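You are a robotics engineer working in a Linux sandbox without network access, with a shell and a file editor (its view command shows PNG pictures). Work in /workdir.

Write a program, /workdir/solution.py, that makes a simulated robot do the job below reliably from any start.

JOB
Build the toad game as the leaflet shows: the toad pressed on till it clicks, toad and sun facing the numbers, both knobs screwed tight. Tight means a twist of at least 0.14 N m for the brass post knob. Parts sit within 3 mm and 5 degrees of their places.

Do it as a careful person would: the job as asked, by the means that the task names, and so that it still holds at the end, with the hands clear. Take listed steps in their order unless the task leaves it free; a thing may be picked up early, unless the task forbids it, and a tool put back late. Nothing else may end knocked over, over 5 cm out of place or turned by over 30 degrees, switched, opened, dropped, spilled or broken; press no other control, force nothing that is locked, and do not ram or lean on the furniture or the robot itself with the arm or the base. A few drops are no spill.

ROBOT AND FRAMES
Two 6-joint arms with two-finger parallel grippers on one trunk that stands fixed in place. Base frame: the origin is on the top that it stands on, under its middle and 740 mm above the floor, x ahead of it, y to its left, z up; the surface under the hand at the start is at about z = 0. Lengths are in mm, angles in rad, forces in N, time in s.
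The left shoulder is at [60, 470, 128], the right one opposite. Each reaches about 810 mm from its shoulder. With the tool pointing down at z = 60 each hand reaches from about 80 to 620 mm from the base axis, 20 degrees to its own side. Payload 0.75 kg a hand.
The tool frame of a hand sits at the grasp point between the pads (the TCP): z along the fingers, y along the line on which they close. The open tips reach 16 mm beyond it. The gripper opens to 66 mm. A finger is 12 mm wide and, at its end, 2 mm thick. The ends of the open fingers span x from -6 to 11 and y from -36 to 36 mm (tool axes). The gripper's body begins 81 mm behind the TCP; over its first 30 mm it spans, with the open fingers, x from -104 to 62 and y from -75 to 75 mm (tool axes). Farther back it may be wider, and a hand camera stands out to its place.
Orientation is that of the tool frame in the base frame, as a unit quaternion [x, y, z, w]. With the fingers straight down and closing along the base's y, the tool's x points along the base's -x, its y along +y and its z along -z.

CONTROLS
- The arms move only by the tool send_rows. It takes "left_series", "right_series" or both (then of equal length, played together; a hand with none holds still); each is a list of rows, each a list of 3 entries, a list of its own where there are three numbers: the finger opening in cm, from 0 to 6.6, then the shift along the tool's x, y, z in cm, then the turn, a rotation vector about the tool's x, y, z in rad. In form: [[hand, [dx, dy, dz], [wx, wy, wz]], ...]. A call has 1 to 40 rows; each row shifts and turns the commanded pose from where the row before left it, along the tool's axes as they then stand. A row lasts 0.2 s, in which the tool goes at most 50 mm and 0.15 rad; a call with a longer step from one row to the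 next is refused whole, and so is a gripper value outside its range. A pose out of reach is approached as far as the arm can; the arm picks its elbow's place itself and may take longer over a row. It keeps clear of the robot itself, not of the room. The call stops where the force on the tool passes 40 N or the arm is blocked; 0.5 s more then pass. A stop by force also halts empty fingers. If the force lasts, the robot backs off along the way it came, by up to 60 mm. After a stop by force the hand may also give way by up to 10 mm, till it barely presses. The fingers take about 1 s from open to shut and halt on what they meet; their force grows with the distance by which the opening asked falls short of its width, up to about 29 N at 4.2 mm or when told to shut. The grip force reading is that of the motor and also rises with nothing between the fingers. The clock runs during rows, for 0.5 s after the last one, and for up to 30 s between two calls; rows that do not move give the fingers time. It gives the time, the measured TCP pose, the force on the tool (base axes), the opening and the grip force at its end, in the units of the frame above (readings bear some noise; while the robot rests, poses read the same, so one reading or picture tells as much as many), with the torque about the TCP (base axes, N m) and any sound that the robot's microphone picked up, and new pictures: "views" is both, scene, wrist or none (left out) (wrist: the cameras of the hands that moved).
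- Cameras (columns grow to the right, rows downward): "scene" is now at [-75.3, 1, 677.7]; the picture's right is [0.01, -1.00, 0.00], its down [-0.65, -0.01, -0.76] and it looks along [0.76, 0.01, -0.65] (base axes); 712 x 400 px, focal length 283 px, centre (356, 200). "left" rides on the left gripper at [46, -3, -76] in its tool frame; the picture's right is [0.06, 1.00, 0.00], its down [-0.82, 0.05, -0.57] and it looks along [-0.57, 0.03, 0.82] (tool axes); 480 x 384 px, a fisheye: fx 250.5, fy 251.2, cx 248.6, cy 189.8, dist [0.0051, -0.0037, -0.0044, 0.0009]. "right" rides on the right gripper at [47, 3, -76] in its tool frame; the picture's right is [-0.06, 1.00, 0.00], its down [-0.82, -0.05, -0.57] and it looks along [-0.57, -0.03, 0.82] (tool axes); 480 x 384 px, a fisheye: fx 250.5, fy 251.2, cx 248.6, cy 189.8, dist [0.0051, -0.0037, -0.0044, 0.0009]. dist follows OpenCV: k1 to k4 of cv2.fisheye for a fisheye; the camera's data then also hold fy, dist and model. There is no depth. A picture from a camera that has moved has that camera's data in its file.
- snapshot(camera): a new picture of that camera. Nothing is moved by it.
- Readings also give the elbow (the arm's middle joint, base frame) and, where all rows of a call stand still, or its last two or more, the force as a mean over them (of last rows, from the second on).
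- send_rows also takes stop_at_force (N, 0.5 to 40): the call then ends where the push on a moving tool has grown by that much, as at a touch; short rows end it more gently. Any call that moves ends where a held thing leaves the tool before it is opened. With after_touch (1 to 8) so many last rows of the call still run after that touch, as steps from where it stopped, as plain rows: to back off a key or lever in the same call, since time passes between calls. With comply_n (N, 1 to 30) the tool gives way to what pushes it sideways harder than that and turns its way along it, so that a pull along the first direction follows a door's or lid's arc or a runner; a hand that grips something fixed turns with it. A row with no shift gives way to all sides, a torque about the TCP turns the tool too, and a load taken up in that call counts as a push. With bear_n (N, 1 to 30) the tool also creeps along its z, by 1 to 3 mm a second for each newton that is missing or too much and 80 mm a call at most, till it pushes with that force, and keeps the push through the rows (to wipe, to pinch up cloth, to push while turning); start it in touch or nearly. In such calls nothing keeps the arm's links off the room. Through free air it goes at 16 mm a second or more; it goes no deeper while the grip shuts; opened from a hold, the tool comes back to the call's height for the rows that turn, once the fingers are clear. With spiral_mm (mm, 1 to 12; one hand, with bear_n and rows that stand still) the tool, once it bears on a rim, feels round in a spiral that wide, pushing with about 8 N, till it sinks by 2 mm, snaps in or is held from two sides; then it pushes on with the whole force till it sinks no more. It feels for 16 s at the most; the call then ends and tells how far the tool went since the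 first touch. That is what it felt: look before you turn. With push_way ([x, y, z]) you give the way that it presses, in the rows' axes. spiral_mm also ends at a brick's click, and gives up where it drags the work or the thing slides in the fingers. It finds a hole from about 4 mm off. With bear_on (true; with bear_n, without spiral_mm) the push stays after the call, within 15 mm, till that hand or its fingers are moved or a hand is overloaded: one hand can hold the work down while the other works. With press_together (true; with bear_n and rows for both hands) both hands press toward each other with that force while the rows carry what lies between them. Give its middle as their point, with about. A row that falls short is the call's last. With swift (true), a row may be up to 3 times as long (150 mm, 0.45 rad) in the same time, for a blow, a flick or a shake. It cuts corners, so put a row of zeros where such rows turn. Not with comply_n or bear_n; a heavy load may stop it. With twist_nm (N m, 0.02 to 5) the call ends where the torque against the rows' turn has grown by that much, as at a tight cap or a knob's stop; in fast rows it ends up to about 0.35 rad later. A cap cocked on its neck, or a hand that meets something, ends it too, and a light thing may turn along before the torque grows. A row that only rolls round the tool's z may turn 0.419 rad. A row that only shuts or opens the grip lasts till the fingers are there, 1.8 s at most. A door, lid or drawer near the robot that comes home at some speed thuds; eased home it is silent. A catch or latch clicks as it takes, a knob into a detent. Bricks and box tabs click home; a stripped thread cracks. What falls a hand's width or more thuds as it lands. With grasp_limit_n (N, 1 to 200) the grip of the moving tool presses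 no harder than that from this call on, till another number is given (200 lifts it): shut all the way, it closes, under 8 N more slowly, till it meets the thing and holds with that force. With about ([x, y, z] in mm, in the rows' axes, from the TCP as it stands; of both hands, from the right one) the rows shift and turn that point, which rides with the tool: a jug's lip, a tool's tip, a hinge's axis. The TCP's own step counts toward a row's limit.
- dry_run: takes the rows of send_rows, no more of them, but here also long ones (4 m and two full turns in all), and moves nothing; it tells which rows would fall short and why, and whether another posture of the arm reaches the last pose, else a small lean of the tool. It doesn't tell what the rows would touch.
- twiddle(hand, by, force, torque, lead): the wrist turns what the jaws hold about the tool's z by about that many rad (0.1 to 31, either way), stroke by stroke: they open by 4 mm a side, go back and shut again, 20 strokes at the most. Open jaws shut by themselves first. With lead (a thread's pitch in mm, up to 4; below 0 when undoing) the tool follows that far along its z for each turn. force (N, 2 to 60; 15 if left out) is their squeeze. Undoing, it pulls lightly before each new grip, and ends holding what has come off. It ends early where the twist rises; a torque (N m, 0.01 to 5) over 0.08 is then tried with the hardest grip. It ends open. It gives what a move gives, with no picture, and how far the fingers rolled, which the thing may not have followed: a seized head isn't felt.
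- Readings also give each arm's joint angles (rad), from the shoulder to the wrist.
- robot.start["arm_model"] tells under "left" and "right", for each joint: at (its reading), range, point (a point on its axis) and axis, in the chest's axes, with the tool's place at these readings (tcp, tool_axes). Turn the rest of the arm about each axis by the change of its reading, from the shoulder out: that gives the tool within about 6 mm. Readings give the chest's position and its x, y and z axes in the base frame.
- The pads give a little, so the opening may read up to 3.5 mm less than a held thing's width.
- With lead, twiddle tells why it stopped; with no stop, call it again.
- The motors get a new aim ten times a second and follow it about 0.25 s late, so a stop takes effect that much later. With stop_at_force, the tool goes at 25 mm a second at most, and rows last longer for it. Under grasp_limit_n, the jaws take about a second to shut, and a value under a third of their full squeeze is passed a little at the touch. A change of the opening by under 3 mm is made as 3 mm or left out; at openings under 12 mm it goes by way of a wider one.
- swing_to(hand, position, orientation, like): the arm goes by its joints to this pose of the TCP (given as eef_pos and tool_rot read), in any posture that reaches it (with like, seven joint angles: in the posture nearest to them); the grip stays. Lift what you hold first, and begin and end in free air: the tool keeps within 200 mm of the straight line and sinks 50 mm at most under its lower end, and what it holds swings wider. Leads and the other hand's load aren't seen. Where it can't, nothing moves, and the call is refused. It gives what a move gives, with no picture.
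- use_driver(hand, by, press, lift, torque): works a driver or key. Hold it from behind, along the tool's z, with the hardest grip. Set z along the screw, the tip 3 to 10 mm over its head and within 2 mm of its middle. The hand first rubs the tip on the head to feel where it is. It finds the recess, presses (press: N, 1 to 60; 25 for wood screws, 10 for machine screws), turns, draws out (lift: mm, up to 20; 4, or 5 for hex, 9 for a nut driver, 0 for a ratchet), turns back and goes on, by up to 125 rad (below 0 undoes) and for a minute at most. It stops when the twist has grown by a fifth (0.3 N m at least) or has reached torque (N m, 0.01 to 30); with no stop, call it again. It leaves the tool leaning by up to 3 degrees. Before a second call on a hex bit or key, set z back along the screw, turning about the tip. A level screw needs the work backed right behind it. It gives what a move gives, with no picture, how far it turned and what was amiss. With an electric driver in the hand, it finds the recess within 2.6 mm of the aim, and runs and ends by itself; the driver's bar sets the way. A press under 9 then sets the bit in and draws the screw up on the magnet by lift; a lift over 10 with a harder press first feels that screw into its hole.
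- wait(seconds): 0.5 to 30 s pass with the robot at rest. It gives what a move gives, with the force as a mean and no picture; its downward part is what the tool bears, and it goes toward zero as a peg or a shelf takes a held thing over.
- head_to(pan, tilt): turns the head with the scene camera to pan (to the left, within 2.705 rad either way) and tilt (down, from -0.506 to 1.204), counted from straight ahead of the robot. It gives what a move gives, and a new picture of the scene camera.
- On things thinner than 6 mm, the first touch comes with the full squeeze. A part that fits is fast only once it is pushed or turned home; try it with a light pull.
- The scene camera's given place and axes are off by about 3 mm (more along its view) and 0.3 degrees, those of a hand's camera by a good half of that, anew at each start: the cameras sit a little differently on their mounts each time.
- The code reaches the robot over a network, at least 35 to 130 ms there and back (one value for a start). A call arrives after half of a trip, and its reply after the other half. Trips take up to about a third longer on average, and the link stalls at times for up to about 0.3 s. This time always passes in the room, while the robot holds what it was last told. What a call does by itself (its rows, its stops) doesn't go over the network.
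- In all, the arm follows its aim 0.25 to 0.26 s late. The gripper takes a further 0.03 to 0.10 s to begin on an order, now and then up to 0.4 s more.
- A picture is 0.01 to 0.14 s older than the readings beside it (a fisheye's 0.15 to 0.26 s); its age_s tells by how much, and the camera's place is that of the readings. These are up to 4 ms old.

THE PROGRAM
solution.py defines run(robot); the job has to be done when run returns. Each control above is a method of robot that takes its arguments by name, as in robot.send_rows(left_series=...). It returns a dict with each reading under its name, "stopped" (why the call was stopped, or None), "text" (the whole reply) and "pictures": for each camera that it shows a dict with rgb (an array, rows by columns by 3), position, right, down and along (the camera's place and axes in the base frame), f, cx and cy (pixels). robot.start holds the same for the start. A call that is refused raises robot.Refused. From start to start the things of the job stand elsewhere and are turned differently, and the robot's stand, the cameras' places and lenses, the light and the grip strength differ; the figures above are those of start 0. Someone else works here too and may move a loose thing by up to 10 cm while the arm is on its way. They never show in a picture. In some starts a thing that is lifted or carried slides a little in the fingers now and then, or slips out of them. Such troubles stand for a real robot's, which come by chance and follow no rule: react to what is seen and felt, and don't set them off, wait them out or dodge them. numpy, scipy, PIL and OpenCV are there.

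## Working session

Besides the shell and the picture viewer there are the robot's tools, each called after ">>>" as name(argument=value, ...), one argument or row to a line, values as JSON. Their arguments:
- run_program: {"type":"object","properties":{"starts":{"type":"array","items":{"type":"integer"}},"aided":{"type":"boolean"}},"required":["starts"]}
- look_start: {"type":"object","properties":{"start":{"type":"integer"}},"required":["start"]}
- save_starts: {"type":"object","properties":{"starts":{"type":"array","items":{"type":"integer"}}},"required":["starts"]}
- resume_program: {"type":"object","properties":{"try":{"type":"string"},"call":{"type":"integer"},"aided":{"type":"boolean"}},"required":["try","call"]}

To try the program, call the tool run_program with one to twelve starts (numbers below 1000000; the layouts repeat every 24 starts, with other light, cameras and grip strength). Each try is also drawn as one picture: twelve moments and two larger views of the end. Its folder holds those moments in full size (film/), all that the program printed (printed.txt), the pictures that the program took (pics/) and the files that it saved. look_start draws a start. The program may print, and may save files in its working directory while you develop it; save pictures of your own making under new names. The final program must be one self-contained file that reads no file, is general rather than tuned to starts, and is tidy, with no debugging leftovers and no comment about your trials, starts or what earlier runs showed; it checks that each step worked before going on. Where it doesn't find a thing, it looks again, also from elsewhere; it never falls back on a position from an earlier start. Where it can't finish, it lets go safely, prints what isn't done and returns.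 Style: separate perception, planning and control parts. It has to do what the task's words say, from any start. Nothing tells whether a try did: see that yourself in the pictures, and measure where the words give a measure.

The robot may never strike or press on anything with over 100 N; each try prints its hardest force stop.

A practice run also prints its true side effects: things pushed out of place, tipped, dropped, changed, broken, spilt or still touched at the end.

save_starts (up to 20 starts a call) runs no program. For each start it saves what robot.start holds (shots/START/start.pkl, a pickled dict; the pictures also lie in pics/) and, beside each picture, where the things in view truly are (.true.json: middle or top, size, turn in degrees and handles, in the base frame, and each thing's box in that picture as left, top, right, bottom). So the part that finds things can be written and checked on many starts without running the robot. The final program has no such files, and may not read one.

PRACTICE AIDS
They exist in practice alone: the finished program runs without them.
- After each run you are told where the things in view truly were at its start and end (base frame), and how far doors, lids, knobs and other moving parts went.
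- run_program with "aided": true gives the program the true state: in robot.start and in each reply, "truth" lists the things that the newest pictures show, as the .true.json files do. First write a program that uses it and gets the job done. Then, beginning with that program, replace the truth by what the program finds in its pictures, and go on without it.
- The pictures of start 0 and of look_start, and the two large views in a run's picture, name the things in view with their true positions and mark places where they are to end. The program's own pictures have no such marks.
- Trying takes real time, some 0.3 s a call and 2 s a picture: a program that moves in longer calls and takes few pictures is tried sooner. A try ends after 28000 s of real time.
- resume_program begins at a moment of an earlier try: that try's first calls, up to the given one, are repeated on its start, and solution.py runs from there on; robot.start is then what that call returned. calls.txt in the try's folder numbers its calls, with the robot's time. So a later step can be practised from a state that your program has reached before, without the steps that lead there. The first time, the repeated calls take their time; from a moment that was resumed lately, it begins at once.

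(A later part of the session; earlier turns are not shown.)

```bash
cd /workdir && ls src tools && wc -l src/*.py && grep -n "def prospect\|def viewpoint\|def watch_post\|def watch_posts\|def look_at" src/*.py
```

```text
src:
a_geometry.py
b_models.py
c_vision.py
d_scene.py
e_kinematics.py
f_planner.py
g_routes.py
h_station.py
i_skills.py
j_job.py

tools:
__pycache__
all.sh
build.py
crop.py
dev.py
ed.py
hook.py
kin.py
lg.sh
m1.py
m2.py
m3.py
m4.py
m5.py
m6.py
m7.py
m8.py
mc.py
mm.py
mont.py
mv.py
old_geometry.py
old_vision.py
plot.py
rp.py
sim.py
st_ins.py
t1.py
t10.py
t11.py
t12.py
t13.py
t14.py
t15.py
t16.py
t17.py
t18.py
t19.py
t2.py
t20.py
t21.py
t22.py
t23.py
t24.py
t25.py
t26.py
t27.py
t28.py
t3.py
t30.py
t4.py
t5.py
t6.py
t7.py
t8.py
t9.py
tab.py
x_drag.py
x_err.py
x_fit.py
x_fric.py
x_full.py
x_haul.py
x_k2.py
x_k3.py
x_knob.py
x_lag.py
x_model.py
x_near.py
x_r.py
x_survey.py
x_thr.py
x_wig.py
   300 src/a_geometry.py
   208 src/b_models.py
   390 src/c_vision.py
   374 src/d_scene.py
   149 src/e_kinematics.py
   234 src/f_planner.py
   262 src/g_routes.py
   313 src/h_station.py
   545 src/i_skills.py
   122 src/j_job.py
  2897 total
src/f_planner.py:89:    def prospect(self, arm, posture):
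src/f_planner.py:93:    def viewpoint(self, arm, thing, unlike):
src/f_planner.py:107:    def watch_post(self, arm, thing, target, views, postures):
src/f_planner.py:120:    def watch_posts(self, arm, thing, target, views, count, later):
src/i_skills.py:53:    def look_at(self, arm, thing, target, views, count=1, later=()):
```

```bash
cd /workdir && cp -r src /tmp/src_bak14 && cat src/f_planner.py && cat /tmp/s2.py
```

```text
def edge_information(view, item):
    """What a view would tell of an item's pose: 6 x 6, for shifts and for turns times its radius."""
    index, extent = view.edges(item)
    shape = item.shape
    sight = shape.point[index] - apply(inv(item.T), view.T[:3, 3])
    across = unit(np.cross(shape.direction[index], sight))
    rows = np.c_[across, np.cross(shape.point[index] - shape.centre, across) / shape.radius]
    rows *= view.picture.focal[0] / np.linalg.norm(sight, axis=1)[:, None]
    return rows.T @ (rows * extent[:, None]) / 10


POST_OPENING, POST_RISE, BACK_OFF, LIFT = 44.0, 55.0, 50.0, 25.0
# How far a hand that holds a thing otherwise than planned may seem to reach into what it sets it on.
GRAZE = 2.5


def glide(A, B, swing=None, spacing=12.0):
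    """Upright poses from A to B; the yaw changes by `swing`, or else the short way."""
    swing = wrap(yaw_of(B) - yaw_of(A)) if swing is None else swing
    count = math.ceil(max(norm(B[:2, 3] - A[:2, 3]), 170 * abs(swing)) / spacing) + 1
    poses = turn(EZ, yaw_of(A) + np.linspace(0, swing, count))
    poses[:, :2, 3] = np.linspace(A[:2, 3], B[:2, 3], count)
    return poses


def leading(flags):
    """How many of the flags along the last axis are true before the first false one."""
    return np.cumprod(flags, axis=-1).sum(-1)


class Planner:
    """Chooses postures, paths and grasps for the arms among the things of the scene."""
    GAZE, PULL_COST = 17 * DEG, 3.0

    def __init__(self, scene, arms):
        self.scene, self.arms, self.random = scene, arms, np.random.default_rng(0)

    def other(self, arm):
        return self.arms[arm is self.arms[0]]

    def obstacles(self, arm=None, without=(), later=()):
        """The trunk and what stands on the table; with an arm, also the other arm and its load, now and in later postures."""
        placed = [(TRUNK_SHAPE, np.eye(4))] + [(thing.shape, thing.T) for thing in self.scene.things if not thing.held and thing not in without]
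        if arm is None:
            return Obstacles(placed)
        other = self.other(arm)
        figure = other.figure(without)
        return Obstacles(placed, np.vstack([np.c_[figure.centres(q), figure.radii] for q in (other.posture, *later)]))

    def path(self, arm, goal):
        figure, obstacles = arm.figure(), self.obstacles(arm)
        return plan_path(figure, obstacles, arm.posture, goal) if obstacles.clearance(figure, goal)[0] > -2 else None

    def elbow_room(self, arm, poses):
        """The least free space between the arms when one has its tool at some poses."""
        other, postures = self.other(arm), np.array([arm.posture_for(T) for T in poses])
        mine, theirs = arm.figure(), other.figure()
        return min(np.min(cdist(centres, theirs.centres(other.posture)) - theirs.radii - mine.radii[:, None]) for centres in mine.centres(postures))

    def rise(self, arm):
        """By how much a hand has to go straight up for what it holds to be clear."""
        heights, obstacles = span(LIFT, 85, 5), self.obstacles()
        load = apply(arm.load.T, shape_balls(arm.load.shape)[:, :3])
        gaps = obstacles.gaps(load + heights[:, None, None] * EZ, 0.0).min(1)
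        return heights[np.argmax(np.minimum(gaps, 7))]

    def roll_room(self, arm, thing, opening):
        """How far a hand that is round a thing can turn back, and on, about its own axis."""
        angles = arm.linkage.signs[5] * np.outer((-1, 1), span(0.1, 5.6, 0.1)).ravel()
        postures = arm.posture_for(moved(arm.T, 12 * EZ)) + np.outer(angles, np.eye(6)[5])
        free = self.obstacles(arm, [thing]).clearance(Figure(arm.linkage, opening), postures) > 6
        return 0.1 * np.maximum(leading((free & (np.sign(angles) * postures[:, 5] < 2.65)).reshape(2, -1)), 1)

    def has_room(self, arm, T):
        """Whether an arm gets to a pose without touching anything but with its load."""
        posture = arm.posture_for(T)
        within = np.all((posture > JOINT_LOW - 0.05) & (posture < JOINT_HIGH + 0.05))
        return within and self.obstacles().clearance(Figure(arm.linkage, arm.opening), arm.linkage.joints(T, limited=False))[0] > -2 * GRAZE

    def gazes(self, arm, target, distances, lowest_deg, later=()):
        """Postures, clear of everything, in which the hand's camera has a point in the open part of its picture."""
        cameras = combos(pose(position=target), turns(EZ, 24), turns(EY, 13, 90 + lowest_deg, 180), turns(EZ, 30),
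                         slide(-EZ, distances), turn(EX, -self.GAZE))
        postures = arm.linkage.joints(cameras @ inv(arm.mount.T))
        postures = postures[np.isfinite(postures).all(1) & (np.abs(postures[:, 3]) < 1.5)]
        postures = postures[self.random.permutation(len(postures))[:500]]
        return postures[self.obstacles(arm, later=later).clearance(arm.figure(), postures) > 22]

    def prospect(self, arm, posture):
        """The view that the arm's camera would have in a posture."""
        return View(arm.picture, [Link(arm.linkage.tool(posture)), arm.mount], self.scene.things + self.other(arm).items(), arm.blind())

    def viewpoint(self, arm, thing, unlike):
        """A posture from which the arm's camera tells much of a large thing; it differs from others, or else is near."""
        postures = self.gazes(arm, thing.middle, (250, 300), 48)
        if not len(postures):
            raise Trouble(f"the {arm.side} arm has no room to look at the {thing.kind}")
        costs = joint_distance(postures, arm.posture) / 500
        if len(unlike):
            costs = -np.min([np.linalg.norm(postures - q, axis=1) for q in unlike], axis=0) * 3

        def gain(k):
            return np.linalg.slogdet(np.eye(6) + edge_information(self.prospect(arm, postures[k]), thing))[1] / 2 - costs[k]

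        return postures[max(np.argsort(costs[:48])[:12], key=gain)]

    def watch_post(self, arm, thing, target, views, postures):
        """Of some postures, the one on another side of a point than earlier views that adds most to them about a thing."""
        sides = unit(apply(arm.linkage.tool(postures), [arm.mount.T[:3, 3]])[:, 0] - target)
        likeness = np.max([sides @ unit(view.T[:3, 3] - target) for view in views], axis=0)
        postures = postures[likeness <= max(math.cos(30 * DEG), np.sort(likeness)[:8].max())]
        known = np.eye(6) + sum(edge_information(view, thing) for view in views)

        def gain(posture):
            blur = np.trace(np.linalg.inv(known + edge_information(self.prospect(arm, posture), thing)))
            return -math.log(blur) - joint_distance(posture, arm.posture) / 700

        return max(postures[np.argsort(joint_distance(postures[:150], arm.posture))[:50]], key=gain)

    def watch_posts(self, arm, thing, target, views, count, later):
        """So many postures from which to look at a thing near a point; the most telling comes last, for the arm stays there."""
        near, posts = 85 + thing.shape.radius * 0.7, []
        choices = (self.gazes(arm, target, near + np.add(extra, (0, 30, 70)), 15, later) for extra in (0, 90, 180))
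        postures = next((choice for choice in choices if len(choice) > 3), None)
        while postures is not None and len(posts) < count:
            posts.insert(0, self.watch_post(arm, thing, target, views + [self.prospect(arm, post) for post in posts], postures))
        return posts

    def outlook(self, arm, points):
        """The posture from which the arm's camera sees most of many points of the ground."""
        def seen(posture):
            return np.mean(self.prospect(arm, posture).shows_well(points)) - joint_distance(posture, arm.posture) / 8000

        return max(self.gazes(arm, points.mean(0), (210, 260, 310), 50)[:24], key=seen, default=None)

    def press_post(self, toad):
        """The arm, and the tool's pose on the toad, with which the fingertips best press on its back."""
        tools = pinches(shift(z=44), (90, 270), (-30, -20, 20, 30)) @ shift(z=-7)
        tools, obstacles, options = tools[tools[:, 1, 2] < 0], self.obstacles(without=[toad]), []
        for arm in self.arms:
            postures = arm.linkage.joints(np.array([toad.T @ shift(z=height) @ tools for height in (0, 35)]))
            usable = np.isfinite(postures).all(axis=(0, 2)) & (obstacles.clearance(Figure(arm.linkage, 24), postures[0]) > 4)
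            costs = strain(postures).max(0) + joint_distance(postures[0], arm.posture) / 200
            options += [(cost, arm, tool) for cost, tool in zip(costs[usable], tools[usable])]
        if not options:
            raise Trouble("no hand gets at the toad's back")
        return min(options, key=lambda option: option[0])[1:]

    def free_spot(self, arm):
        """A spot of the bare table, in easy reach and with room all round, on which an arm can set its load down."""
        shape, obstacles = arm.load.shape, self.obstacles(arm)
        laid = shape.laid(pose(arm.load.T[:3, :3])[None])[0]
        poses = combos(grid_poses((260, 560), (-500, 500), 25), turns(EZ, 40), flat(0, 0, yaw_of(laid)) if tilt_of(laid) < 10 * DEG else laid)
        postures = arm.linkage.joints(moved(poses, 12 * EZ) @ inv(arm.load.in_hand))
        room = obstacles.gaps(apply(poses, shape_balls(shape)[:, :3]), 0.0, table=-np.inf).min(1)
        reach = np.linalg.norm(poses[:, :2, 3] - arm.linkage.shoulder[:2], axis=1)
        merits = room + 5 * np.minimum(obstacles.clearance(arm.figure(), postures), 11) - 3 * strain(postures) - np.abs(reach - 320) / 15
        merits += 3 * self.random.random(len(poses)) - joint_distance(postures, arm.posture) / 150
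        return Spot(None, poses[np.argmax(np.nan_to_num(merits, nan=-np.inf))])

    def work_site(self):
        """Where the arms reach all of the cabinet: between the trays, its back to the robot, as near as there is room."""
        y = np.mean([tray.T[1, 3] for tray in self.scene.all("board tray", "deck tray")])
        poses = np.array([flat(x, y, math.pi / 2) for x in span(430, 470, 5)])
        return poses[np.argmax(np.r_[self.crowding(poses[:-1]) <= 12, True])]

    def crowding(self, poses):
        """For poses of the cabinet: how far it would push into the trays, and three times that for other things."""
        worst = np.zeros(len(poses))
        for thing in self.scene.things:
            if thing.kind != "cabinet" and thing.carrier is None:
                tray = thing.kind in FURNITURE
                points = apply(thing.T, shape_balls(thing.shape)[:, :3] if thing.kind in SMALL else thing.shape.point[::3])
                points = points[(points[:, 2] < STUD_Z) & (np.abs(points[:, 1] - poses[0, 1, 3]) < 300)]
                if len(points):
                    inside = np.min(SHAPES["cabinet"].high[:2] - np.abs(apply(inv(poses), points)[..., :2]), axis=2).max(1)
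                    worst += np.maximum(inside + 2, 0) if tray else 3 * np.maximum(inside + 8, 0)
        return worst

    def cabinet_tracks(self, goal):
        """Tracks along which the cabinet may slide to a goal: to a spot with room, round there, and on; by their cost."""
        start, options = self.scene.one("cabinet").T, []
        short = wrap(yaw_of(goal) - yaw_of(start))
        swings = (short, short - math.copysign(2 * math.pi, short))[:1 + (abs(short) > 140 * DEG)]
        for swing, spot in itertools.product(swings, [start, goal, *grid_poses((0, 120), (-45, 45), 15) @ goal]):
            first, last = (flat(*spot[:2, 3], yaw_of(T)) for T in (start, goal))
            track = np.vstack([glide(start, first), glide(first, last, swing)[1:], glide(last, goal)[1:]])
            options.append((self.crowding(track[::2]).max() + 0.25 * len(track) + 0.03 * spot[0, 3], track))
        return sorted(options, key=lambda option: option[0])

    def post_grips(self, track):
        """Grips on two posts, one for each arm, with which the cabinet can go farthest along a track; and how far."""
        cabinet, choices = self.scene.one("cabinet"), []
        grips = pinches([shift(*post, POST_Z - 20) for post in POSTS], (0, 90, 180, 270), (0, 20, -20, 35, -35))
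        carried = [thing for thing in self.scene.things if cabinet.link in thing.chain]
        others, own = self.obstacles(without=carried), Obstacles([(thing.shape, track[0] @ inv(cabinet.T) @ thing.T) for thing in carried])
        for arm in self.arms:
            figure, tools = Figure(arm.linkage, POST_OPENING), track[None] @ grips[:, None]
            postures, above = (arm.linkage.joints(moved(tools, height * EZ)) for height in (0, POST_RISE))
            steady = np.abs(np.diff(postures, axis=1, prepend=postures[:, :1])).max(2) < 0.35
            steady[:, 0] &= np.minimum(own.clearance(figure, postures[:, 0]), own.clearance(figure, above[:, 0])) > 3
            counts = leading(steady & np.isfinite(above).all(2))
            counts = [leading(others.clearance(figure, q[:count]) > 6) for q, count in zip(postures, counts)]
            choices.append([(count, grip, figure.centres(q[:count]), figure.radii) for count, grip, q in zip(counts, grips, postures) if count > 1])
        best, most = (0, None), 0
        pairs = sorted(itertools.product(*choices), key=lambda pair: -min(pair[0][0], pair[1][0]))
        for (count_a, grip_a, balls_a, radii), (count_b, grip_b, balls_b, _) in pairs:
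            lean = 0.5 * (grip_a[2, 2] + grip_b[2, 2] + 2) / (1 - math.cos(20 * DEG))
            if min(count_a, count_b) - lean > most and norm(grip_a[:2, 3] - grip_b[:2, 3]) > 100:
                count = leading([np.min(cdist(a, b) - radii - radii[:, None]) > 12 for a, b in zip(balls_a, balls_b)])
                if count - lean > most:
                    best, most = (count, (grip_a, grip_b)), count - lean
        return best

    def pulls_along(self, track):
        """The pulls, each a stretch and its grips, that take the cabinet along a track; None if it would get stuck."""
        count, grips = self.post_grips(track)
        if count == len(track):
            return [(track, grips)]
        later = self.pulls_along(track[count - 1:]) if count > 3 else None
        return later and [(track[:count], grips), *later]

    def next_pull(self, goal):
        """The first pull on the cabinet's best way to a goal."""
        best, least = None, math.inf
        for cost, track in self.cabinet_tracks(goal):
            if cost + self.PULL_COST * (best is not None and len(best) - 1) > least:
                break
            pulls = self.pulls_along(track)
            if pulls and cost + self.PULL_COST * len(pulls) < least:
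                best, least = pulls, cost + self.PULL_COST * len(pulls)
        if best is None:
            raise Trouble("there is no way to slide the cabinet to its place")
        return best[0]
import sys
args=sys.argv[1:]; sys.argv=sys.argv[:1]
exec(open('/workdir/tools/sim.py').read().replace("if __name__=='__main__':","if 0:"))
def ang(r,s,th,spot,*a,**k):
    if len(r)==3:
        e=[apply(inv(th.T),v.T[:3,3])-th.shape.centre for v in r[1:]]
        C=np.linalg.inv(np.eye(6)*0.1+sum(edge_information(v,th) for v in (r[0],r[2])))
        note('[%s sd%.2f]'%(' '.join('%.0f'%(math.asin(abs(x[1])/norm(x))/DEG) for x in e) if th.kind in RACKS else '',math.sqrt(np.trace(C))))
wrap_method(Fitter,'observe',ang)
for n in args: whole(int(n))
```

```bash
cd /workdir && cat src/i_skills.py
```

```text
# =============================================================================
# CONTROL: skills, which join planning, motion and looking
# =============================================================================
class Skills:
    """The moves that all skills build on."""

    def __init__(self, station, planner):
        self.station, self.planner, self.scene, self.arms = station, planner, station.scene, station.arms

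    def travel(self, arm, goal, make_room=True):
        """Takes an arm to a posture by a free path; the other arm is parked if it is in the way."""
        if arm.adrift:
            self.station.recentre(arm)
        path = self.planner.path(arm, goal)
        if path is None and make_room:
            self.park(self.planner.other(arm))
            path = self.planner.path(arm, goal)
        if path is None:
            raise Trouble(f"the {arm.side} arm finds no free path")
        if joint_distance(arm.posture, goal) > 150:
            arm.unlearn()
        stopped = self.station.follow({arm: np.vstack([joint_line(a, b) for a, b in zip(path, path[1:])])})
        if stopped or joint_distance(arm.posture, goal) > 60:
            arm.adrift = True
            raise Trouble(f"the {arm.side} arm was stopped on its way")

    def park(self, arm):
        rest = arm.linkage.joints(shift(300, arm.linkage.shoulder[1], 240) @ turn(EY, math.pi))
        if joint_distance(rest, arm.posture) > 30:
            self.travel(arm, rest, make_room=False)

    def make_room(self, arm, poses, gap):
        """Parks the other arm if it is empty and nearer than a gap to where this one is to go."""
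        other = self.planner.other(arm)
        if other.load is None and self.planner.elbow_room(arm, poses) < gap:
            self.park(other)

    def approach(self, arm, T, *later):
        """Takes a hand to a pose from which it will go straight on to later ones."""
        self.make_room(arm, later, 16)
        self.travel(arm, arm.posture_for(T))

    def glide_to(self, arm, T, pace=16.0):
        self.make_room(arm, [T], min(5, self.planner.elbow_room(arm, [arm.T]) - 1))
        if self.station.follow({arm: self.station.line(arm, T)}, pace):
            raise Trouble(f"the {arm.side} hand met something")

    def open_wide(self, arm):
        """Takes the fingers of an empty hand out of its camera's way."""
        if arm.load is None and arm.asked < OPEN and self.planner.obstacles(arm).clearance(Figure(arm.linkage, OPEN), arm.posture)[0] > 4:
            self.station.set_fingers([arm], OPEN)

    def look_at(self, arm, thing, target, views, count=1, later=()):
        """Adds views of a thing, from new sides of a point, to earlier ones, if the arm gets there."""
        self.open_wide(arm)
        for posture in self.planner.watch_posts(arm, thing, target, views, count, later):
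            self.travel(arm, posture, make_room=not thing.held)
            views.append(self.station.look(arm))
            self.scene.refine(views, COARSE_FIT)

    def let_go(self, arm, spot=None):
        """Opens a hand and draws it back; its load stays on a spot, or with the other hand."""
        thing, arm.load = arm.load, None
        if spot is not None:
            thing.pass_to(spot.base, LEANING)
        self.station.relax(arm)
        self.station.set_fingers([arm], min(max(arm.asked, arm.opening + 14 * (arm.asked == 0)), OPEN))
        self.glide_to(arm, arm.T @ shift(z=-BACK_OFF))

    def withdraw(self, arm):
        """Takes a hand out from among the things, after something has gone wrong."""
        if arm.load is not None:
            self.station.relax(arm)
            if self.planner.obstacles().clearance(arm.figure(), arm.posture)[0] < 8:
                self.glide_to(arm, moved(arm.T, self.planner.rise(arm) * EZ), pace=8.0)
        elif arm.asked == 0 or self.planner.obstacles(arm).clearance(arm.figure(), arm.posture)[0] < 12:
            self.let_go(arm)


class Scout(Skills):
    """Finds the things."""
    HEAD_TILT = 0.93

    def survey(self):
        """Finds the large things, learns the robot's own errors from them, and looks for the small ones; returns all parts."""
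        views = self.calibrate(self.overview())
        parts = self.scene.all("deck", *RACKS)
        for kinds in (("toad", "wheel", "knob", "knob"), ("bridge", "bridge")):
            area, things = HAUNTS[kinds[0]], [Thing(kind) for kind in kinds]
            near = [view for view in views if view.shows_well(self.scene.spots(*area, 20)).mean() > 0.2]
            for thing in self.seek(things, area, near):
                thing.put(shift(*np.mean(area, axis=1)))
            parts += things
        return parts

    def overview(self):
        """Finds the large things in a view of the scene camera; if that fails, with the arms aside and the head turned otherwise."""
        for pan, tilt in ((0.0, 0.0), (0.0, -0.08), (0.12, 0.05), (-0.12, 0.05)):
            self.station.order("head_to", pan=pan, tilt=self.HEAD_TILT + tilt)
            view = self.station.look()
            try:
                self.scene.find_large_things(view)
                return view
            except Trouble as trouble:
                print(f"Trouble: {trouble}.")
            for arm in self.arms:
                self.travel(arm, arm.linkage.joints(shift(250, arm.linkage.shoulder[1], 340) @ turn(EY, math.pi)))
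        raise Trouble("the large things were not found")

    def calibrate(self, overview):
        """Finds the errors of the joint readings and of the cameras' places from views of the large things."""
        views, cabinet = [overview], self.scene.one("cabinet")
        loose = {thing.link: FLAT for thing in self.scene.all(*FURNITURE)}
        loose[overview.chain[1]] = (4.0, 0.4)
        for arm, tray in zip(self.arms, self.scene.all("board tray") + self.scene.all("deck")):
            loose.update({link: (1e-3, 3 * axis + 1e-4) for link, axis in zip(arm.errors, JOINT_AXES)})
            loose[arm.mount] = (0.45, 0.2)
            visited = []
            for landmark in (cabinet, cabinet, cabinet, tray, tray):
                visited.append(self.planner.viewpoint(arm, landmark, visited))
                self.travel(arm, visited[-1])
                view = self.station.look(arm)
                view.free = {arm.drift: (arm.DRIFT_MM, arm.DRIFT_DEG)}
                arm.drift.set(np.eye(4))
                if self.scene.orient(view, landmark, arm.drift, 9 if len(visited) < 4 else 5) > 0.6:
                    views.append(view)
                    if landmark is cabinet:
                        self.scene.locate(cabinet, views[1:], combos(cabinet.T, turns(EZ, 180)), SETTLED, keep=2)
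                    self.scene.refine(views, COARSE_FIT[2:], loose)
            if sum(arm.mount in view.chain for view in views) < 3:
                raise Trouble(f"the {arm.side} hand's camera does not show the things as expected")
        self.station.head.set(overview.chain[1].T)
        return views

    def seek(self, things, area, views=(), fallen=False, looks=4):
        """Looks over an area, from more and more places, till some things are found; returns those that are not."""
        views, missing, unseen = list(views), list(things), self.scene.spots(*area, 20)
        for _ in range(looks):
            for view in views:
                unseen = unseen[~view.shows_well(unseen)]
            unseen = unseen if len(unseen) > 5 else self.scene.spots(*area, 20)
            arm = self.arms[int(unseen[:, 1].mean() < 0)]
            posture = self.planner.outlook(arm, unseen)
            if posture is None or not missing:
                break
            self.open_wide(arm)
            self.travel(arm, posture)
            views.append(self.station.look(arm))
            self.scene.refine(views[-1:], COARSE_FIT)
            missing = [thing for thing in missing if not self.discover(thing, area, views, fallen)]
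        return missing

    def discover(self, thing, area, views, fallen):
        """Searches views for a thing; one that may lie anyhow has to show in a close view too."""
        found = self.scene.search(thing, views, self.scene.spots(*area, 5), fallen)
        if found and fallen:
            try:
                self.look_at(self.arms[int(thing.middle[1] < 0)], thing, thing.middle, views)
            finally:
                self.scene.forget(thing)
            found = self.scene.search(thing, views, self.scene.spots(*area, 5), fallen)
        return found

    def find_again(self, thing):
        """Looks for a lost thing round the place where it was last, and then all over the table."""
        near = np.clip(thing.middle[:2, None] + (-130, 130), TABLE[:, :1], TABLE[:, 1:])
        tiles = itertools.product(*(zip(cuts, cuts[1:]) for cuts in (np.linspace(*TABLE[0], 3), np.linspace(*TABLE[1], 5))))
        areas = [near, *sorted(tiles, key=lambda tile: norm(np.mean(tile, axis=1) - thing.middle[:2]))]
        for k, area in enumerate(areas):
            if not self.seek([thing], area, [] if thing.kind in SMALL else [self.station.look()], True, 2 if k else 4):
                return
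        raise Trouble(f"the {thing.kind} was not found")

    def check_table(self):
        """Makes sure that the large things stand where they are thought to, and finds those again that do not."""
        def doubtful(view):
            self.scene.refine([view], COARSE_FIT)
            return [thing for thing in self.scene.all(*FURNITURE, "leaflet")
                    if self.scene.evidence([view], thing)[0] < (0.75 if thing.kind == "cabinet" else 0.5)]

        if doubtful(self.station.look()):
            for arm in self.arms:
                self.park(arm)
            view = self.station.look()
            for thing in doubtful(view):
                if not self.scene.find_near(thing, view) and thing.kind == "cabinet":
                    raise Trouble("the cabinet was lost from sight")


class Hauler(Skills):
    """Slides the cabinet over the table."""
    MOST_LEAD, MOST_CREEP = np.array([25, 25, 0, 0, 0, 14 * DEG]), 10.0

    def haul(self, track):
        """Moves the hands, which hold the cabinet, along a track, led by as much as it trails, till a post has crept in the fingers."""
        station, cabinet = self.station, self.scene.one("cabinet")
        planned = [inv(track[0]) @ arm.linkage.tool(arm.posture) for arm in self.arms]
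        holds = first = np.array([inv(cabinet.T) @ arm.T for arm in self.arms])
        course, lead = track[:1], np.zeros(6)
        for stretch in np.array_split(track[1:], math.ceil((len(track) - 1) / 4)):
            course = np.vstack([course[-1:], stretch @ step_pose(lead)])
            stopped = station.follow({arm: arm.linkage.joints(course @ hold, limited=False) for arm, hold in zip(self.arms, planned)}, 16, free=False)
            middle = blend(*[arm.T for arm in self.arms] @ inv(holds), 0.5)
            cabinet.put(flat(*middle[:2, 3], yaw_of(middle)))
            self.scene.refine([station.look(arm) for arm in self.arms], COARSE_FIT, {cabinet.link: FLAT})
            holds = np.array([inv(cabinet.T) @ arm.T for arm in self.arms])
            lead = np.clip(lead + 0.8 * step_between(cabinet.T, stretch[-1]), -self.MOST_LEAD, self.MOST_LEAD)
            if stopped or np.abs(holds - first)[:, :2, 3].max() > self.MOST_CREEP:
                break
        for arm in self.arms:
            station.recentre(arm)

    def drag(self, track, grips):
        """Slides the cabinet along a track by two of its posts."""
        station, cabinet = self.station, self.scene.one("cabinet")
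        hands = list(zip(self.arms, grips))
        station.set_fingers(self.arms, POST_OPENING)
        for arm, grip in hands:
            self.travel(arm, arm.posture_for(moved(cabinet.T @ grip, POST_RISE * EZ)))
        views = [station.look(arm) for arm in self.arms]
        self.scene.refine(views, COARSE_FIT)
        if self.scene.evidence(views, cabinet)[0] < 0.55:
            return
        for rise in (POST_RISE - 5, POST_RISE - 15, 0):
            goals = {arm: arm.posture_for(moved(cabinet.T @ grip, rise * EZ)) for arm, grip in hands}
            stopped = station.follow({arm: np.linspace(arm.posture, goal, 8) for arm, goal in goals.items()}, 12)
            if stopped or rise == 0 and any(gap_between(arm.linkage.tool(goal), arm.linkage.tool(arm.posture))[0] > 8 for arm, goal in goals.items()):
                raise Trouble("a hand met the cabinet")
        station.set_fingers(self.arms, 0)
        if all(17 < arm.opening < 30 for arm in self.arms):
            self.haul(track)
        station.set_fingers(self.arms, POST_OPENING)
        station.follow({arm: np.linspace(arm.posture, arm.posture_for(moved(arm.T, POST_RISE * EZ)), 8) for arm in self.arms}, 16)

    def place_cabinet(self, goal):
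        """Slides the cabinet to a pose, in as many pulls as that takes."""
        cabinet = self.scene.one("cabinet")
        for _ in range(10):
            distance, angle = gap_between(cabinet.T, goal)
            if distance < 9 and angle < 4 * DEG:
                return
            self.drag(*self.planner.next_pull(goal))
            view = self.station.look()
            if not self.scene.find_near(cabinet, view):
                raise Trouble("the cabinet was lost from sight")
            self.scene.refine([view], COARSE_FIT, {thing.link: FLAT for thing in self.scene.all(*FURNITURE)})
        raise Trouble("the cabinet did not come to its place")


class Fitter(Skills):
    """Takes the parts and builds them in."""
    ASIDES = np.array([(0, 0, 0)] * 2 + [(side * x, side * y, 0) for x, y in ((0, 0.9), (0.9, 0.4), (0, 1.8), (1.8, -0.4)) for side in SIGNS])
    SURE_EDGES = {"toad": 0.6, "wheel": 0.72, "bridge": 0.72, "knob": 0.72}

    def check_sight(self, thing, views):
        """Fits a thing, and what is round it, to new views; it must show about where it is thought to be."""
        self.scene.refine(views, COARSE_FIT)
        edges = self.scene.evidence(views, thing)[0]
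        if edges < (0.75 if thing.held else self.SURE_EDGES.get(thing.kind, 0)):
            (self.scene.find_in_hand if thing.held else self.scene.find_close_by)(thing, views)
            self.scene.refine(views, FINE_FIT if thing.held else COARSE_FIT[1:])
        edges, colours = self.scene.evidence(views, thing)
        return edges > 0.5 and edges + 0.5 * colours > 0.72

    def miss(self, thing, what):
        """The trouble with a thing that was not there to be taken; one that lies about counts as lost."""
        if not thing.held:
            self.scene.forget(thing)
        return Trouble(f"the {thing.kind} {what}")

    def take(self, thing, hold):
        """Closes a hand on a thing, looking at it twice on the way in."""
        arm, grasp, station, views, planned = hold.arm, hold.grasp, self.station, [], Spot(None, thing.T)
        station.set_fingers([arm], grasp.gape)
        self.approach(arm, thing.T @ grasp.pose @ shift(z=-BACK_OFF), thing.T @ grasp.pose)
        for back in (22, 0):
            views.append(station.look(arm))
            if not self.check_sight(thing, views) or not self.scene.evidence(views[-1:], thing)[0] > 0.4:
                raise self.miss(thing, "is not where it was")
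            if not thing.held and thing.kind in SMALL and np.abs(planned.misses(thing)[:, :2]).max() > 9:
                raise Trouble(f"the {thing.kind} lies otherwise than planned")
            miss = station.settle(arm, thing.T @ grasp.pose @ shift(z=-back), tolerance=1.5 if back else 0.8, tries=1 if back else 4)
        if miss > station.BLOCKED_MM:
            thing.failed_grasps.append(grasp.pose)
            raise Trouble(f"the hand did not get round the {thing.kind}")
        station.set_fingers([arm], 0)
        if not 0.7 * grasp.width - 1.2 < arm.opening < grasp.width + 7:
            thing.failed_grasps.append(grasp.pose)
            station.set_fingers([arm], max(grasp.gape, min(arm.opening + 8, OPEN)))
            self.let_go(arm)
            raise self.miss(thing, "was not gripped")
        aside = (arm.T @ shift(y=apply(inv(arm.T) @ thing.T @ grasp.pose, PAD)[1]))[:3, 3] - arm.T[:3, 3]
        thing.put(moved(thing.T, -aside))
        thing.pass_to(Grip(arm), FAST)
        thing.carrier.square_up(thing)
        arm.load = thing

    def lift(self, arm):
        """Raises a hand straight up, till what it holds is clear of everything."""
        self.glide_to(arm, moved(arm.T, self.planner.rise(arm) * EZ))
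        self.check_sight(arm.load, [self.station.look(arm)])

    def lower(self, thing, T, pace=4.0):
        """Lets a held thing down slowly, to where it may touch."""
        arm = thing.carrier.arm
        thing.carrier.renew()
        if self.station.follow({arm: self.station.line(arm, T)}, pace, free=False, exact=True):
            raise Trouble(f"the {thing.kind} was stopped on its way down")

    def check_room(self, thing, spot):
        """Makes sure that the hand can still bring a thing, as it now sits in the fingers, down on a spot."""
        if not self.planner.has_room(thing.carrier.arm, spot.tool(thing, 0)):
            raise Trouble(f"the {thing.kind} sits askew in the hand")

    def rest(self, thing, ground):
        """Sets a held thing down."""
        arm = thing.carrier.arm
        self.approach(arm, ground.tool(thing, LIFT), ground.tool(thing, 0))
        self.observe(thing, ground, LIFT, count=1)
        self.check_room(thing, ground)
        self.station.settle(arm, ground.tool(thing, 8), tolerance=1.5, tries=2)
        self.lower(thing, ground.tool(thing, -2.5))
        self.let_go(arm, ground)
        thing.put(moved(ground.T, (thing.middle - apply(ground.T, thing.shape.centre)) * (1, 1, 0)))
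        self.scene.set_down(thing)

    def put_away(self, arm):
        """Lets a load down on the bare table, as far as the hand gets, and lets go; how it then lies is not known."""
        thing, spot = arm.load, self.planner.free_spot(arm)
        height = next((height for height in span(0, 60, 3) if self.planner.has_room(arm, spot.tool(thing, height - 6))), 60)
        self.approach(arm, spot.tool(thing, height + LIFT), spot.tool(thing, height))
        self.glide_to(arm, spot.tool(thing, height), pace=6.0)
        self.scene.forget(thing)
        self.let_go(arm)

    def recover(self, arm):
        """Takes a hand clear after a trouble; a small thing that gives trouble again and again is set down, to be taken anew."""
        self.withdraw(arm)
        if arm.load is not None and arm.load.kind in SMALL:
            arm.load.carrier.troubles += 1
            if arm.load.carrier.troubles >= 3:
                self.put_away(arm)

    def hand_over(self, thing, T, taker):
        giver = thing.carrier.arm
        self.travel(giver, giver.posture_for(T @ inv(thing.in_hand)))
        self.take(thing, taker)
        self.let_go(giver)

    def observe(self, thing, spot, height, count=2):
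        """Views of a held thing over its place: through its own hand's camera, and through the other's from so many sides."""
        arm = thing.carrier.arm
        views = [self.station.look(arm)]
        self.check_sight(thing, views)
        later = [arm.posture_for(spot.tool(thing, 0) @ shift(z=-back)) for back in (0, BACK_OFF)]
        self.look_at(self.planner.other(arm), thing, apply(spot.T, height * EZ), views, count, later)
        if not self.check_sight(thing, views):
            raise Trouble(f"the {thing.kind} has shifted in the hand")
        if spot.base is not None and self.scene.evidence(views, spot.base)[0] < 0.45:
            raise Trouble(f"the {spot.base.kind} is not where it was")
        return views

    def watch(self, thing, earlier=()):
        """Looks through both hands' cameras, and fits what shows to these and to earlier views; returns the views that hold."""
        views = [self.station.look(arm) for arm in self.arms]
        self.scene.refine([*earlier, *views], COARSE_FIT[1:])
        if not thing.held or self.scene.evidence(views, thing)[0] > 0.48:
            return [*earlier, *views]
        if not self.check_sight(thing, views):
            raise Trouble(f"the {thing.kind} has shifted in the hand")
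        return views

    def aim(self, thing, spot, height, views, aside):
        """Brings a held thing to a height over its place, as the cameras see it; returns the views so far."""
        for _ in range(4):
            self.check_room(thing, spot)
            self.station.settle(thing.carrier.arm, spot.tool(thing, height, aside), tolerance=0.55, tries=6)
            views = self.watch(thing, views)
            if np.abs(spot.misses(thing)[:, :2] - aside[:2]).max() < 0.9:
                break
        return views

    def pass_lip(self, thing, spot, lip, views):
        """Lowers a held thing past a height at which it may catch; where it does, it is raised and aimed anew."""
        arm = thing.carrier.arm
        for attempt, aside in enumerate(self.ASIDES):
            views = self.aim(thing, spot, lip + 3, views, aside)
            self.lower(thing, spot.tool(thing, lip - 7, aside))
            views = self.watch(thing)
            if spot.misses(thing)[:, 2].max() < lip - 3.5:
                return views
            self.glide_to(arm, moved(arm.T, (lip + 6 - spot.misses(thing)[:, 2].min()) * EZ), pace=8.0)
            if attempt % 2:
                views = self.observe(thing, spot, lip + 5)
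        raise Trouble(f"the {thing.kind} does not go in")

    def insert(self, thing, spot, lips):
        """Brings a held thing into its place, past the heights at which it may catch."""
        arm = thing.carrier.arm
        self.approach(arm, spot.tool(thing, lips[0] + 15), spot.tool(thing, 0))
        self.station.settle(arm, spot.tool(thing, lips[0] + 15), tolerance=1.5, tries=3)
        views = self.observe(thing, spot, lips[0] + 5)
        for lip in lips:
            views = self.pass_lip(thing, spot, lip, views)
        self.lower(thing, spot.tool(thing, 3.0 if thing.kind == "knob" else -2.5), pace=6.0)
        if spot.misses(thing)[:, 2].max() > 11:
            raise Trouble(f"the {thing.kind} stuck on its way in")

    def check_seat(self, thing, spot):
        """Looks whether a part that was let go sits in its place; it is then taken as built in."""
        views = self.watch(thing)
        self.scene.locate(thing, views, np.array([thing.T, spot.T]), LEANING, keep=2)
        if not self.check_sight(thing, views):
            raise self.miss(thing, "is not where it was let go")
        if not spot.seats(thing):
            raise Trouble(f"the {thing.kind} does not sit in its place")
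        thing.pin(Spot(spot.base, thing.T) if thing.kind == "wheel" else spot)

    def fetch(self, thing, step, place, bearer=None):
        """Gets a part, by whatever legs that takes, into a hand that can put it into a place, or into a bearer's; returns the spot."""
        base, last_way = self.scene.one(step.base), None
        for _ in range(12):
            route = Router(self.planner, thing).route(base.T @ place, step.lips[0], last_way)
            if not thing.held:
                hold = route.hold if route.cost < math.inf else Router(self.planner, thing, tight_grasps(thing.kind, self.planner.random)).any_hold()
                self.take(thing, hold)
                self.lift(hold.arm)
                continue
            if route.cost == math.inf:
                self.put_away(thing.carrier.arm)
                raise Trouble(f"there is no way to bring the {thing.kind} to its place")
            if route.way == "fit" or route.way == "rest" and route.hold.arm is bearer:
                return Spot(base, thing.stand_for(route.target))
            if route.way == "rest":
                T = thing.stand_for(route.target)
                self.rest(thing, Spot(self.scene.ground(T[None, :3, 3])[1][0], T))
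            else:
                self.hand_over(thing, route.target, route.taker)
            last_way = route.way
        raise Trouble(f"the {thing.kind} did not get into a hand that can fit it")


class Fastener(Skills):
    """Presses the toad on and screws the knobs down."""
    KNOB_GAPE, KNOB_GRIP_Z, THREAD_Z, FLAT_TO_FLAT = 38.0, 20.5, 6.0, 45 * DEG
    TIGHT_NM, HELD_DOWN_N = 0.21, 9.0

    def clicked(self):
        return any(word in self.station.sounds for word in ("snap", "click"))

    def press_toad(self, toad):
        """Presses on the toad's back with the fingertips till it clicks."""
        station = self.station
        arm, tool = self.planner.press_post(toad)
        station.set_fingers([arm], 24)
        self.approach(arm, toad.T @ shift(z=30) @ tool, toad.T @ tool)
        self.scene.refine([station.look(arm)], COARSE_FIT)
        station.settle(arm, toad.T @ tool, tolerance=1.0, tries=4)
        station.bear(arm, 30)
        for depth in (26, 34, 42):
            if not self.clicked():
                station.relax(arm)
                station.follow({arm: station.line(arm, moved(arm.T, -depth * EZ))}, 3.0, free=False)
        station.relax(arm)
        station.set_fingers([arm], 40)
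        self.glide_to(arm, moved(arm.T, 35 * EZ))
        if not self.clicked():
            raise Trouble("the toad did not click")

    @staticmethod
    def thread(knob, spot, height):
        """Takes a knob as standing on its stud, at a height."""
        knob.pass_to(spot.base, THREADED)
        knob.put(spot.T @ shift(z=height))

    def start_knob(self, knob, spot):
        """Presses a knob, which is held on its stud, down and turns it; opens the hand once a light pull shows that the thread has taken."""
        arm, station = knob.carrier.arm, self.station
        angles = np.linspace(0, min(self.planner.roll_room(arm, knob, self.KNOB_GAPE)[1], 2.0), 14)
        axis = inv(arm.T) @ spot.T
        station.play({arm: arm.commanded @ axis @ shift(z=-2.5) @ turn(EZ, -angles) @ inv(axis)}, twist_nm=0.15)
        station.relax(arm)
        height = arm.T[2, 3]
        station.follow({arm: station.line(arm, moved(arm.T, 4.5 * EZ))}, 3.0, free=False)
        if arm.T[2, 3] > height + 2.6 and arm.force[2] > -self.HELD_DOWN_N:
            station.roll(arm, -angles[-1] - 0.2, 0.2)
            raise Trouble("the knob's thread did not take")
        station.relax(arm)
        arm.load = None
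        self.thread(knob, spot, self.THREAD_Z)
        station.set_fingers([arm], self.KNOB_GAPE)

    def tighten(self, arm, knob):
        """Turns on in small steps, at most from one of the knob's flats to the next; returns whether the twist rose to that of a tight knob."""
        self.station.relax(arm)
        readings = 0
        for _ in span(0, min(self.planner.roll_room(arm, knob, self.KNOB_GAPE)[1] + 0.1, self.FLAT_TO_FLAT), 0.03):
            self.station.roll(arm, 0.03, 0.03)
            readings = readings + 1 if arm.twist > self.TIGHT_NM else 0
            if readings == 2:
                return True
        return False

    def stroke(self, arm, knob, spot, gently):
        """Turns the open hand back, by only one flat of the knob for a gentle stroke, grips anew and turns on; returns whether it became tight."""
        station = self.station
        station.roll(arm, -min(self.planner.roll_room(arm, knob, self.KNOB_GAPE)[0], self.FLAT_TO_FLAT + 0.1 if gently else math.inf), 0.41)
        views = [station.look(arm)]
        self.scene.refine(views, COARSE_FIT)
        if self.scene.evidence(views, knob)[0] < 0.4:
            self.scene.forget(knob)
            raise Trouble("the knob is not on its stud")
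        height, down = spot.misses(knob)[0, 2], turn(EY, math.pi)
        station.settle(arm, knob.T @ flat(0, 0, yaw_of(inv(knob.T) @ arm.T @ down), self.KNOB_GRIP_Z) @ down, tolerance=1.2, tries=2)
        station.set_fingers([arm], 0)
        if not 20 < arm.opening < 30:
            raise Trouble("the knob was not gripped")
        station.relax(arm)
        if height > self.THREAD_Z - 0.5:
            station.play({arm: [arm.commanded @ shift(z=3)]})
        room = self.planner.roll_room(arm, knob, self.KNOB_GAPE)[1] - 0.3
        stopped = station.roll(arm, *((0.4, 0.04) if gently else (room, 0.3 if height > 3 else 0.15)), twist_nm=0.12)
        tight = bool(stopped) and self.tighten(arm, knob)
        station.relax(arm)
        station.set_fingers([arm], self.KNOB_GAPE)
        return tight and height < 2.8

    def screw(self, knob, spot):
        """Screws a knob that stands on its stud down, till it has proved tight in two grips running."""
        arm = self.arms[int(spot.T[1, 3] < self.scene.one("cabinet").T[1, 3])]
        self.park(self.planner.other(arm))
        if norm(apply(inv(knob.T), arm.T[:3, 3]) - self.KNOB_GRIP_Z * EZ) > 15:
            tools = combos(knob.T, shift(z=self.KNOB_GRIP_Z + BACK_OFF), turns(EZ, 30), turn(EY, math.pi))
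            tool = tools[np.nanargmin(np.abs(arm.linkage.joints(tools)[:, 5]))]
            self.station.set_fingers([arm], self.KNOB_GAPE)
            self.travel(arm, arm.posture_for(tool))
            self.scene.refine([self.station.look(arm)], COARSE_FIT)
            self.glide_to(arm, tool @ shift(z=BACK_OFF - 6))
        tight = False
        for _ in range(14):
            was_tight, tight = tight, self.stroke(arm, knob, spot, gently=tight)
            if was_tight and tight:
                knob.pin(spot)
                return self.let_go(arm)
        raise Trouble("the knob did not become tight")
```

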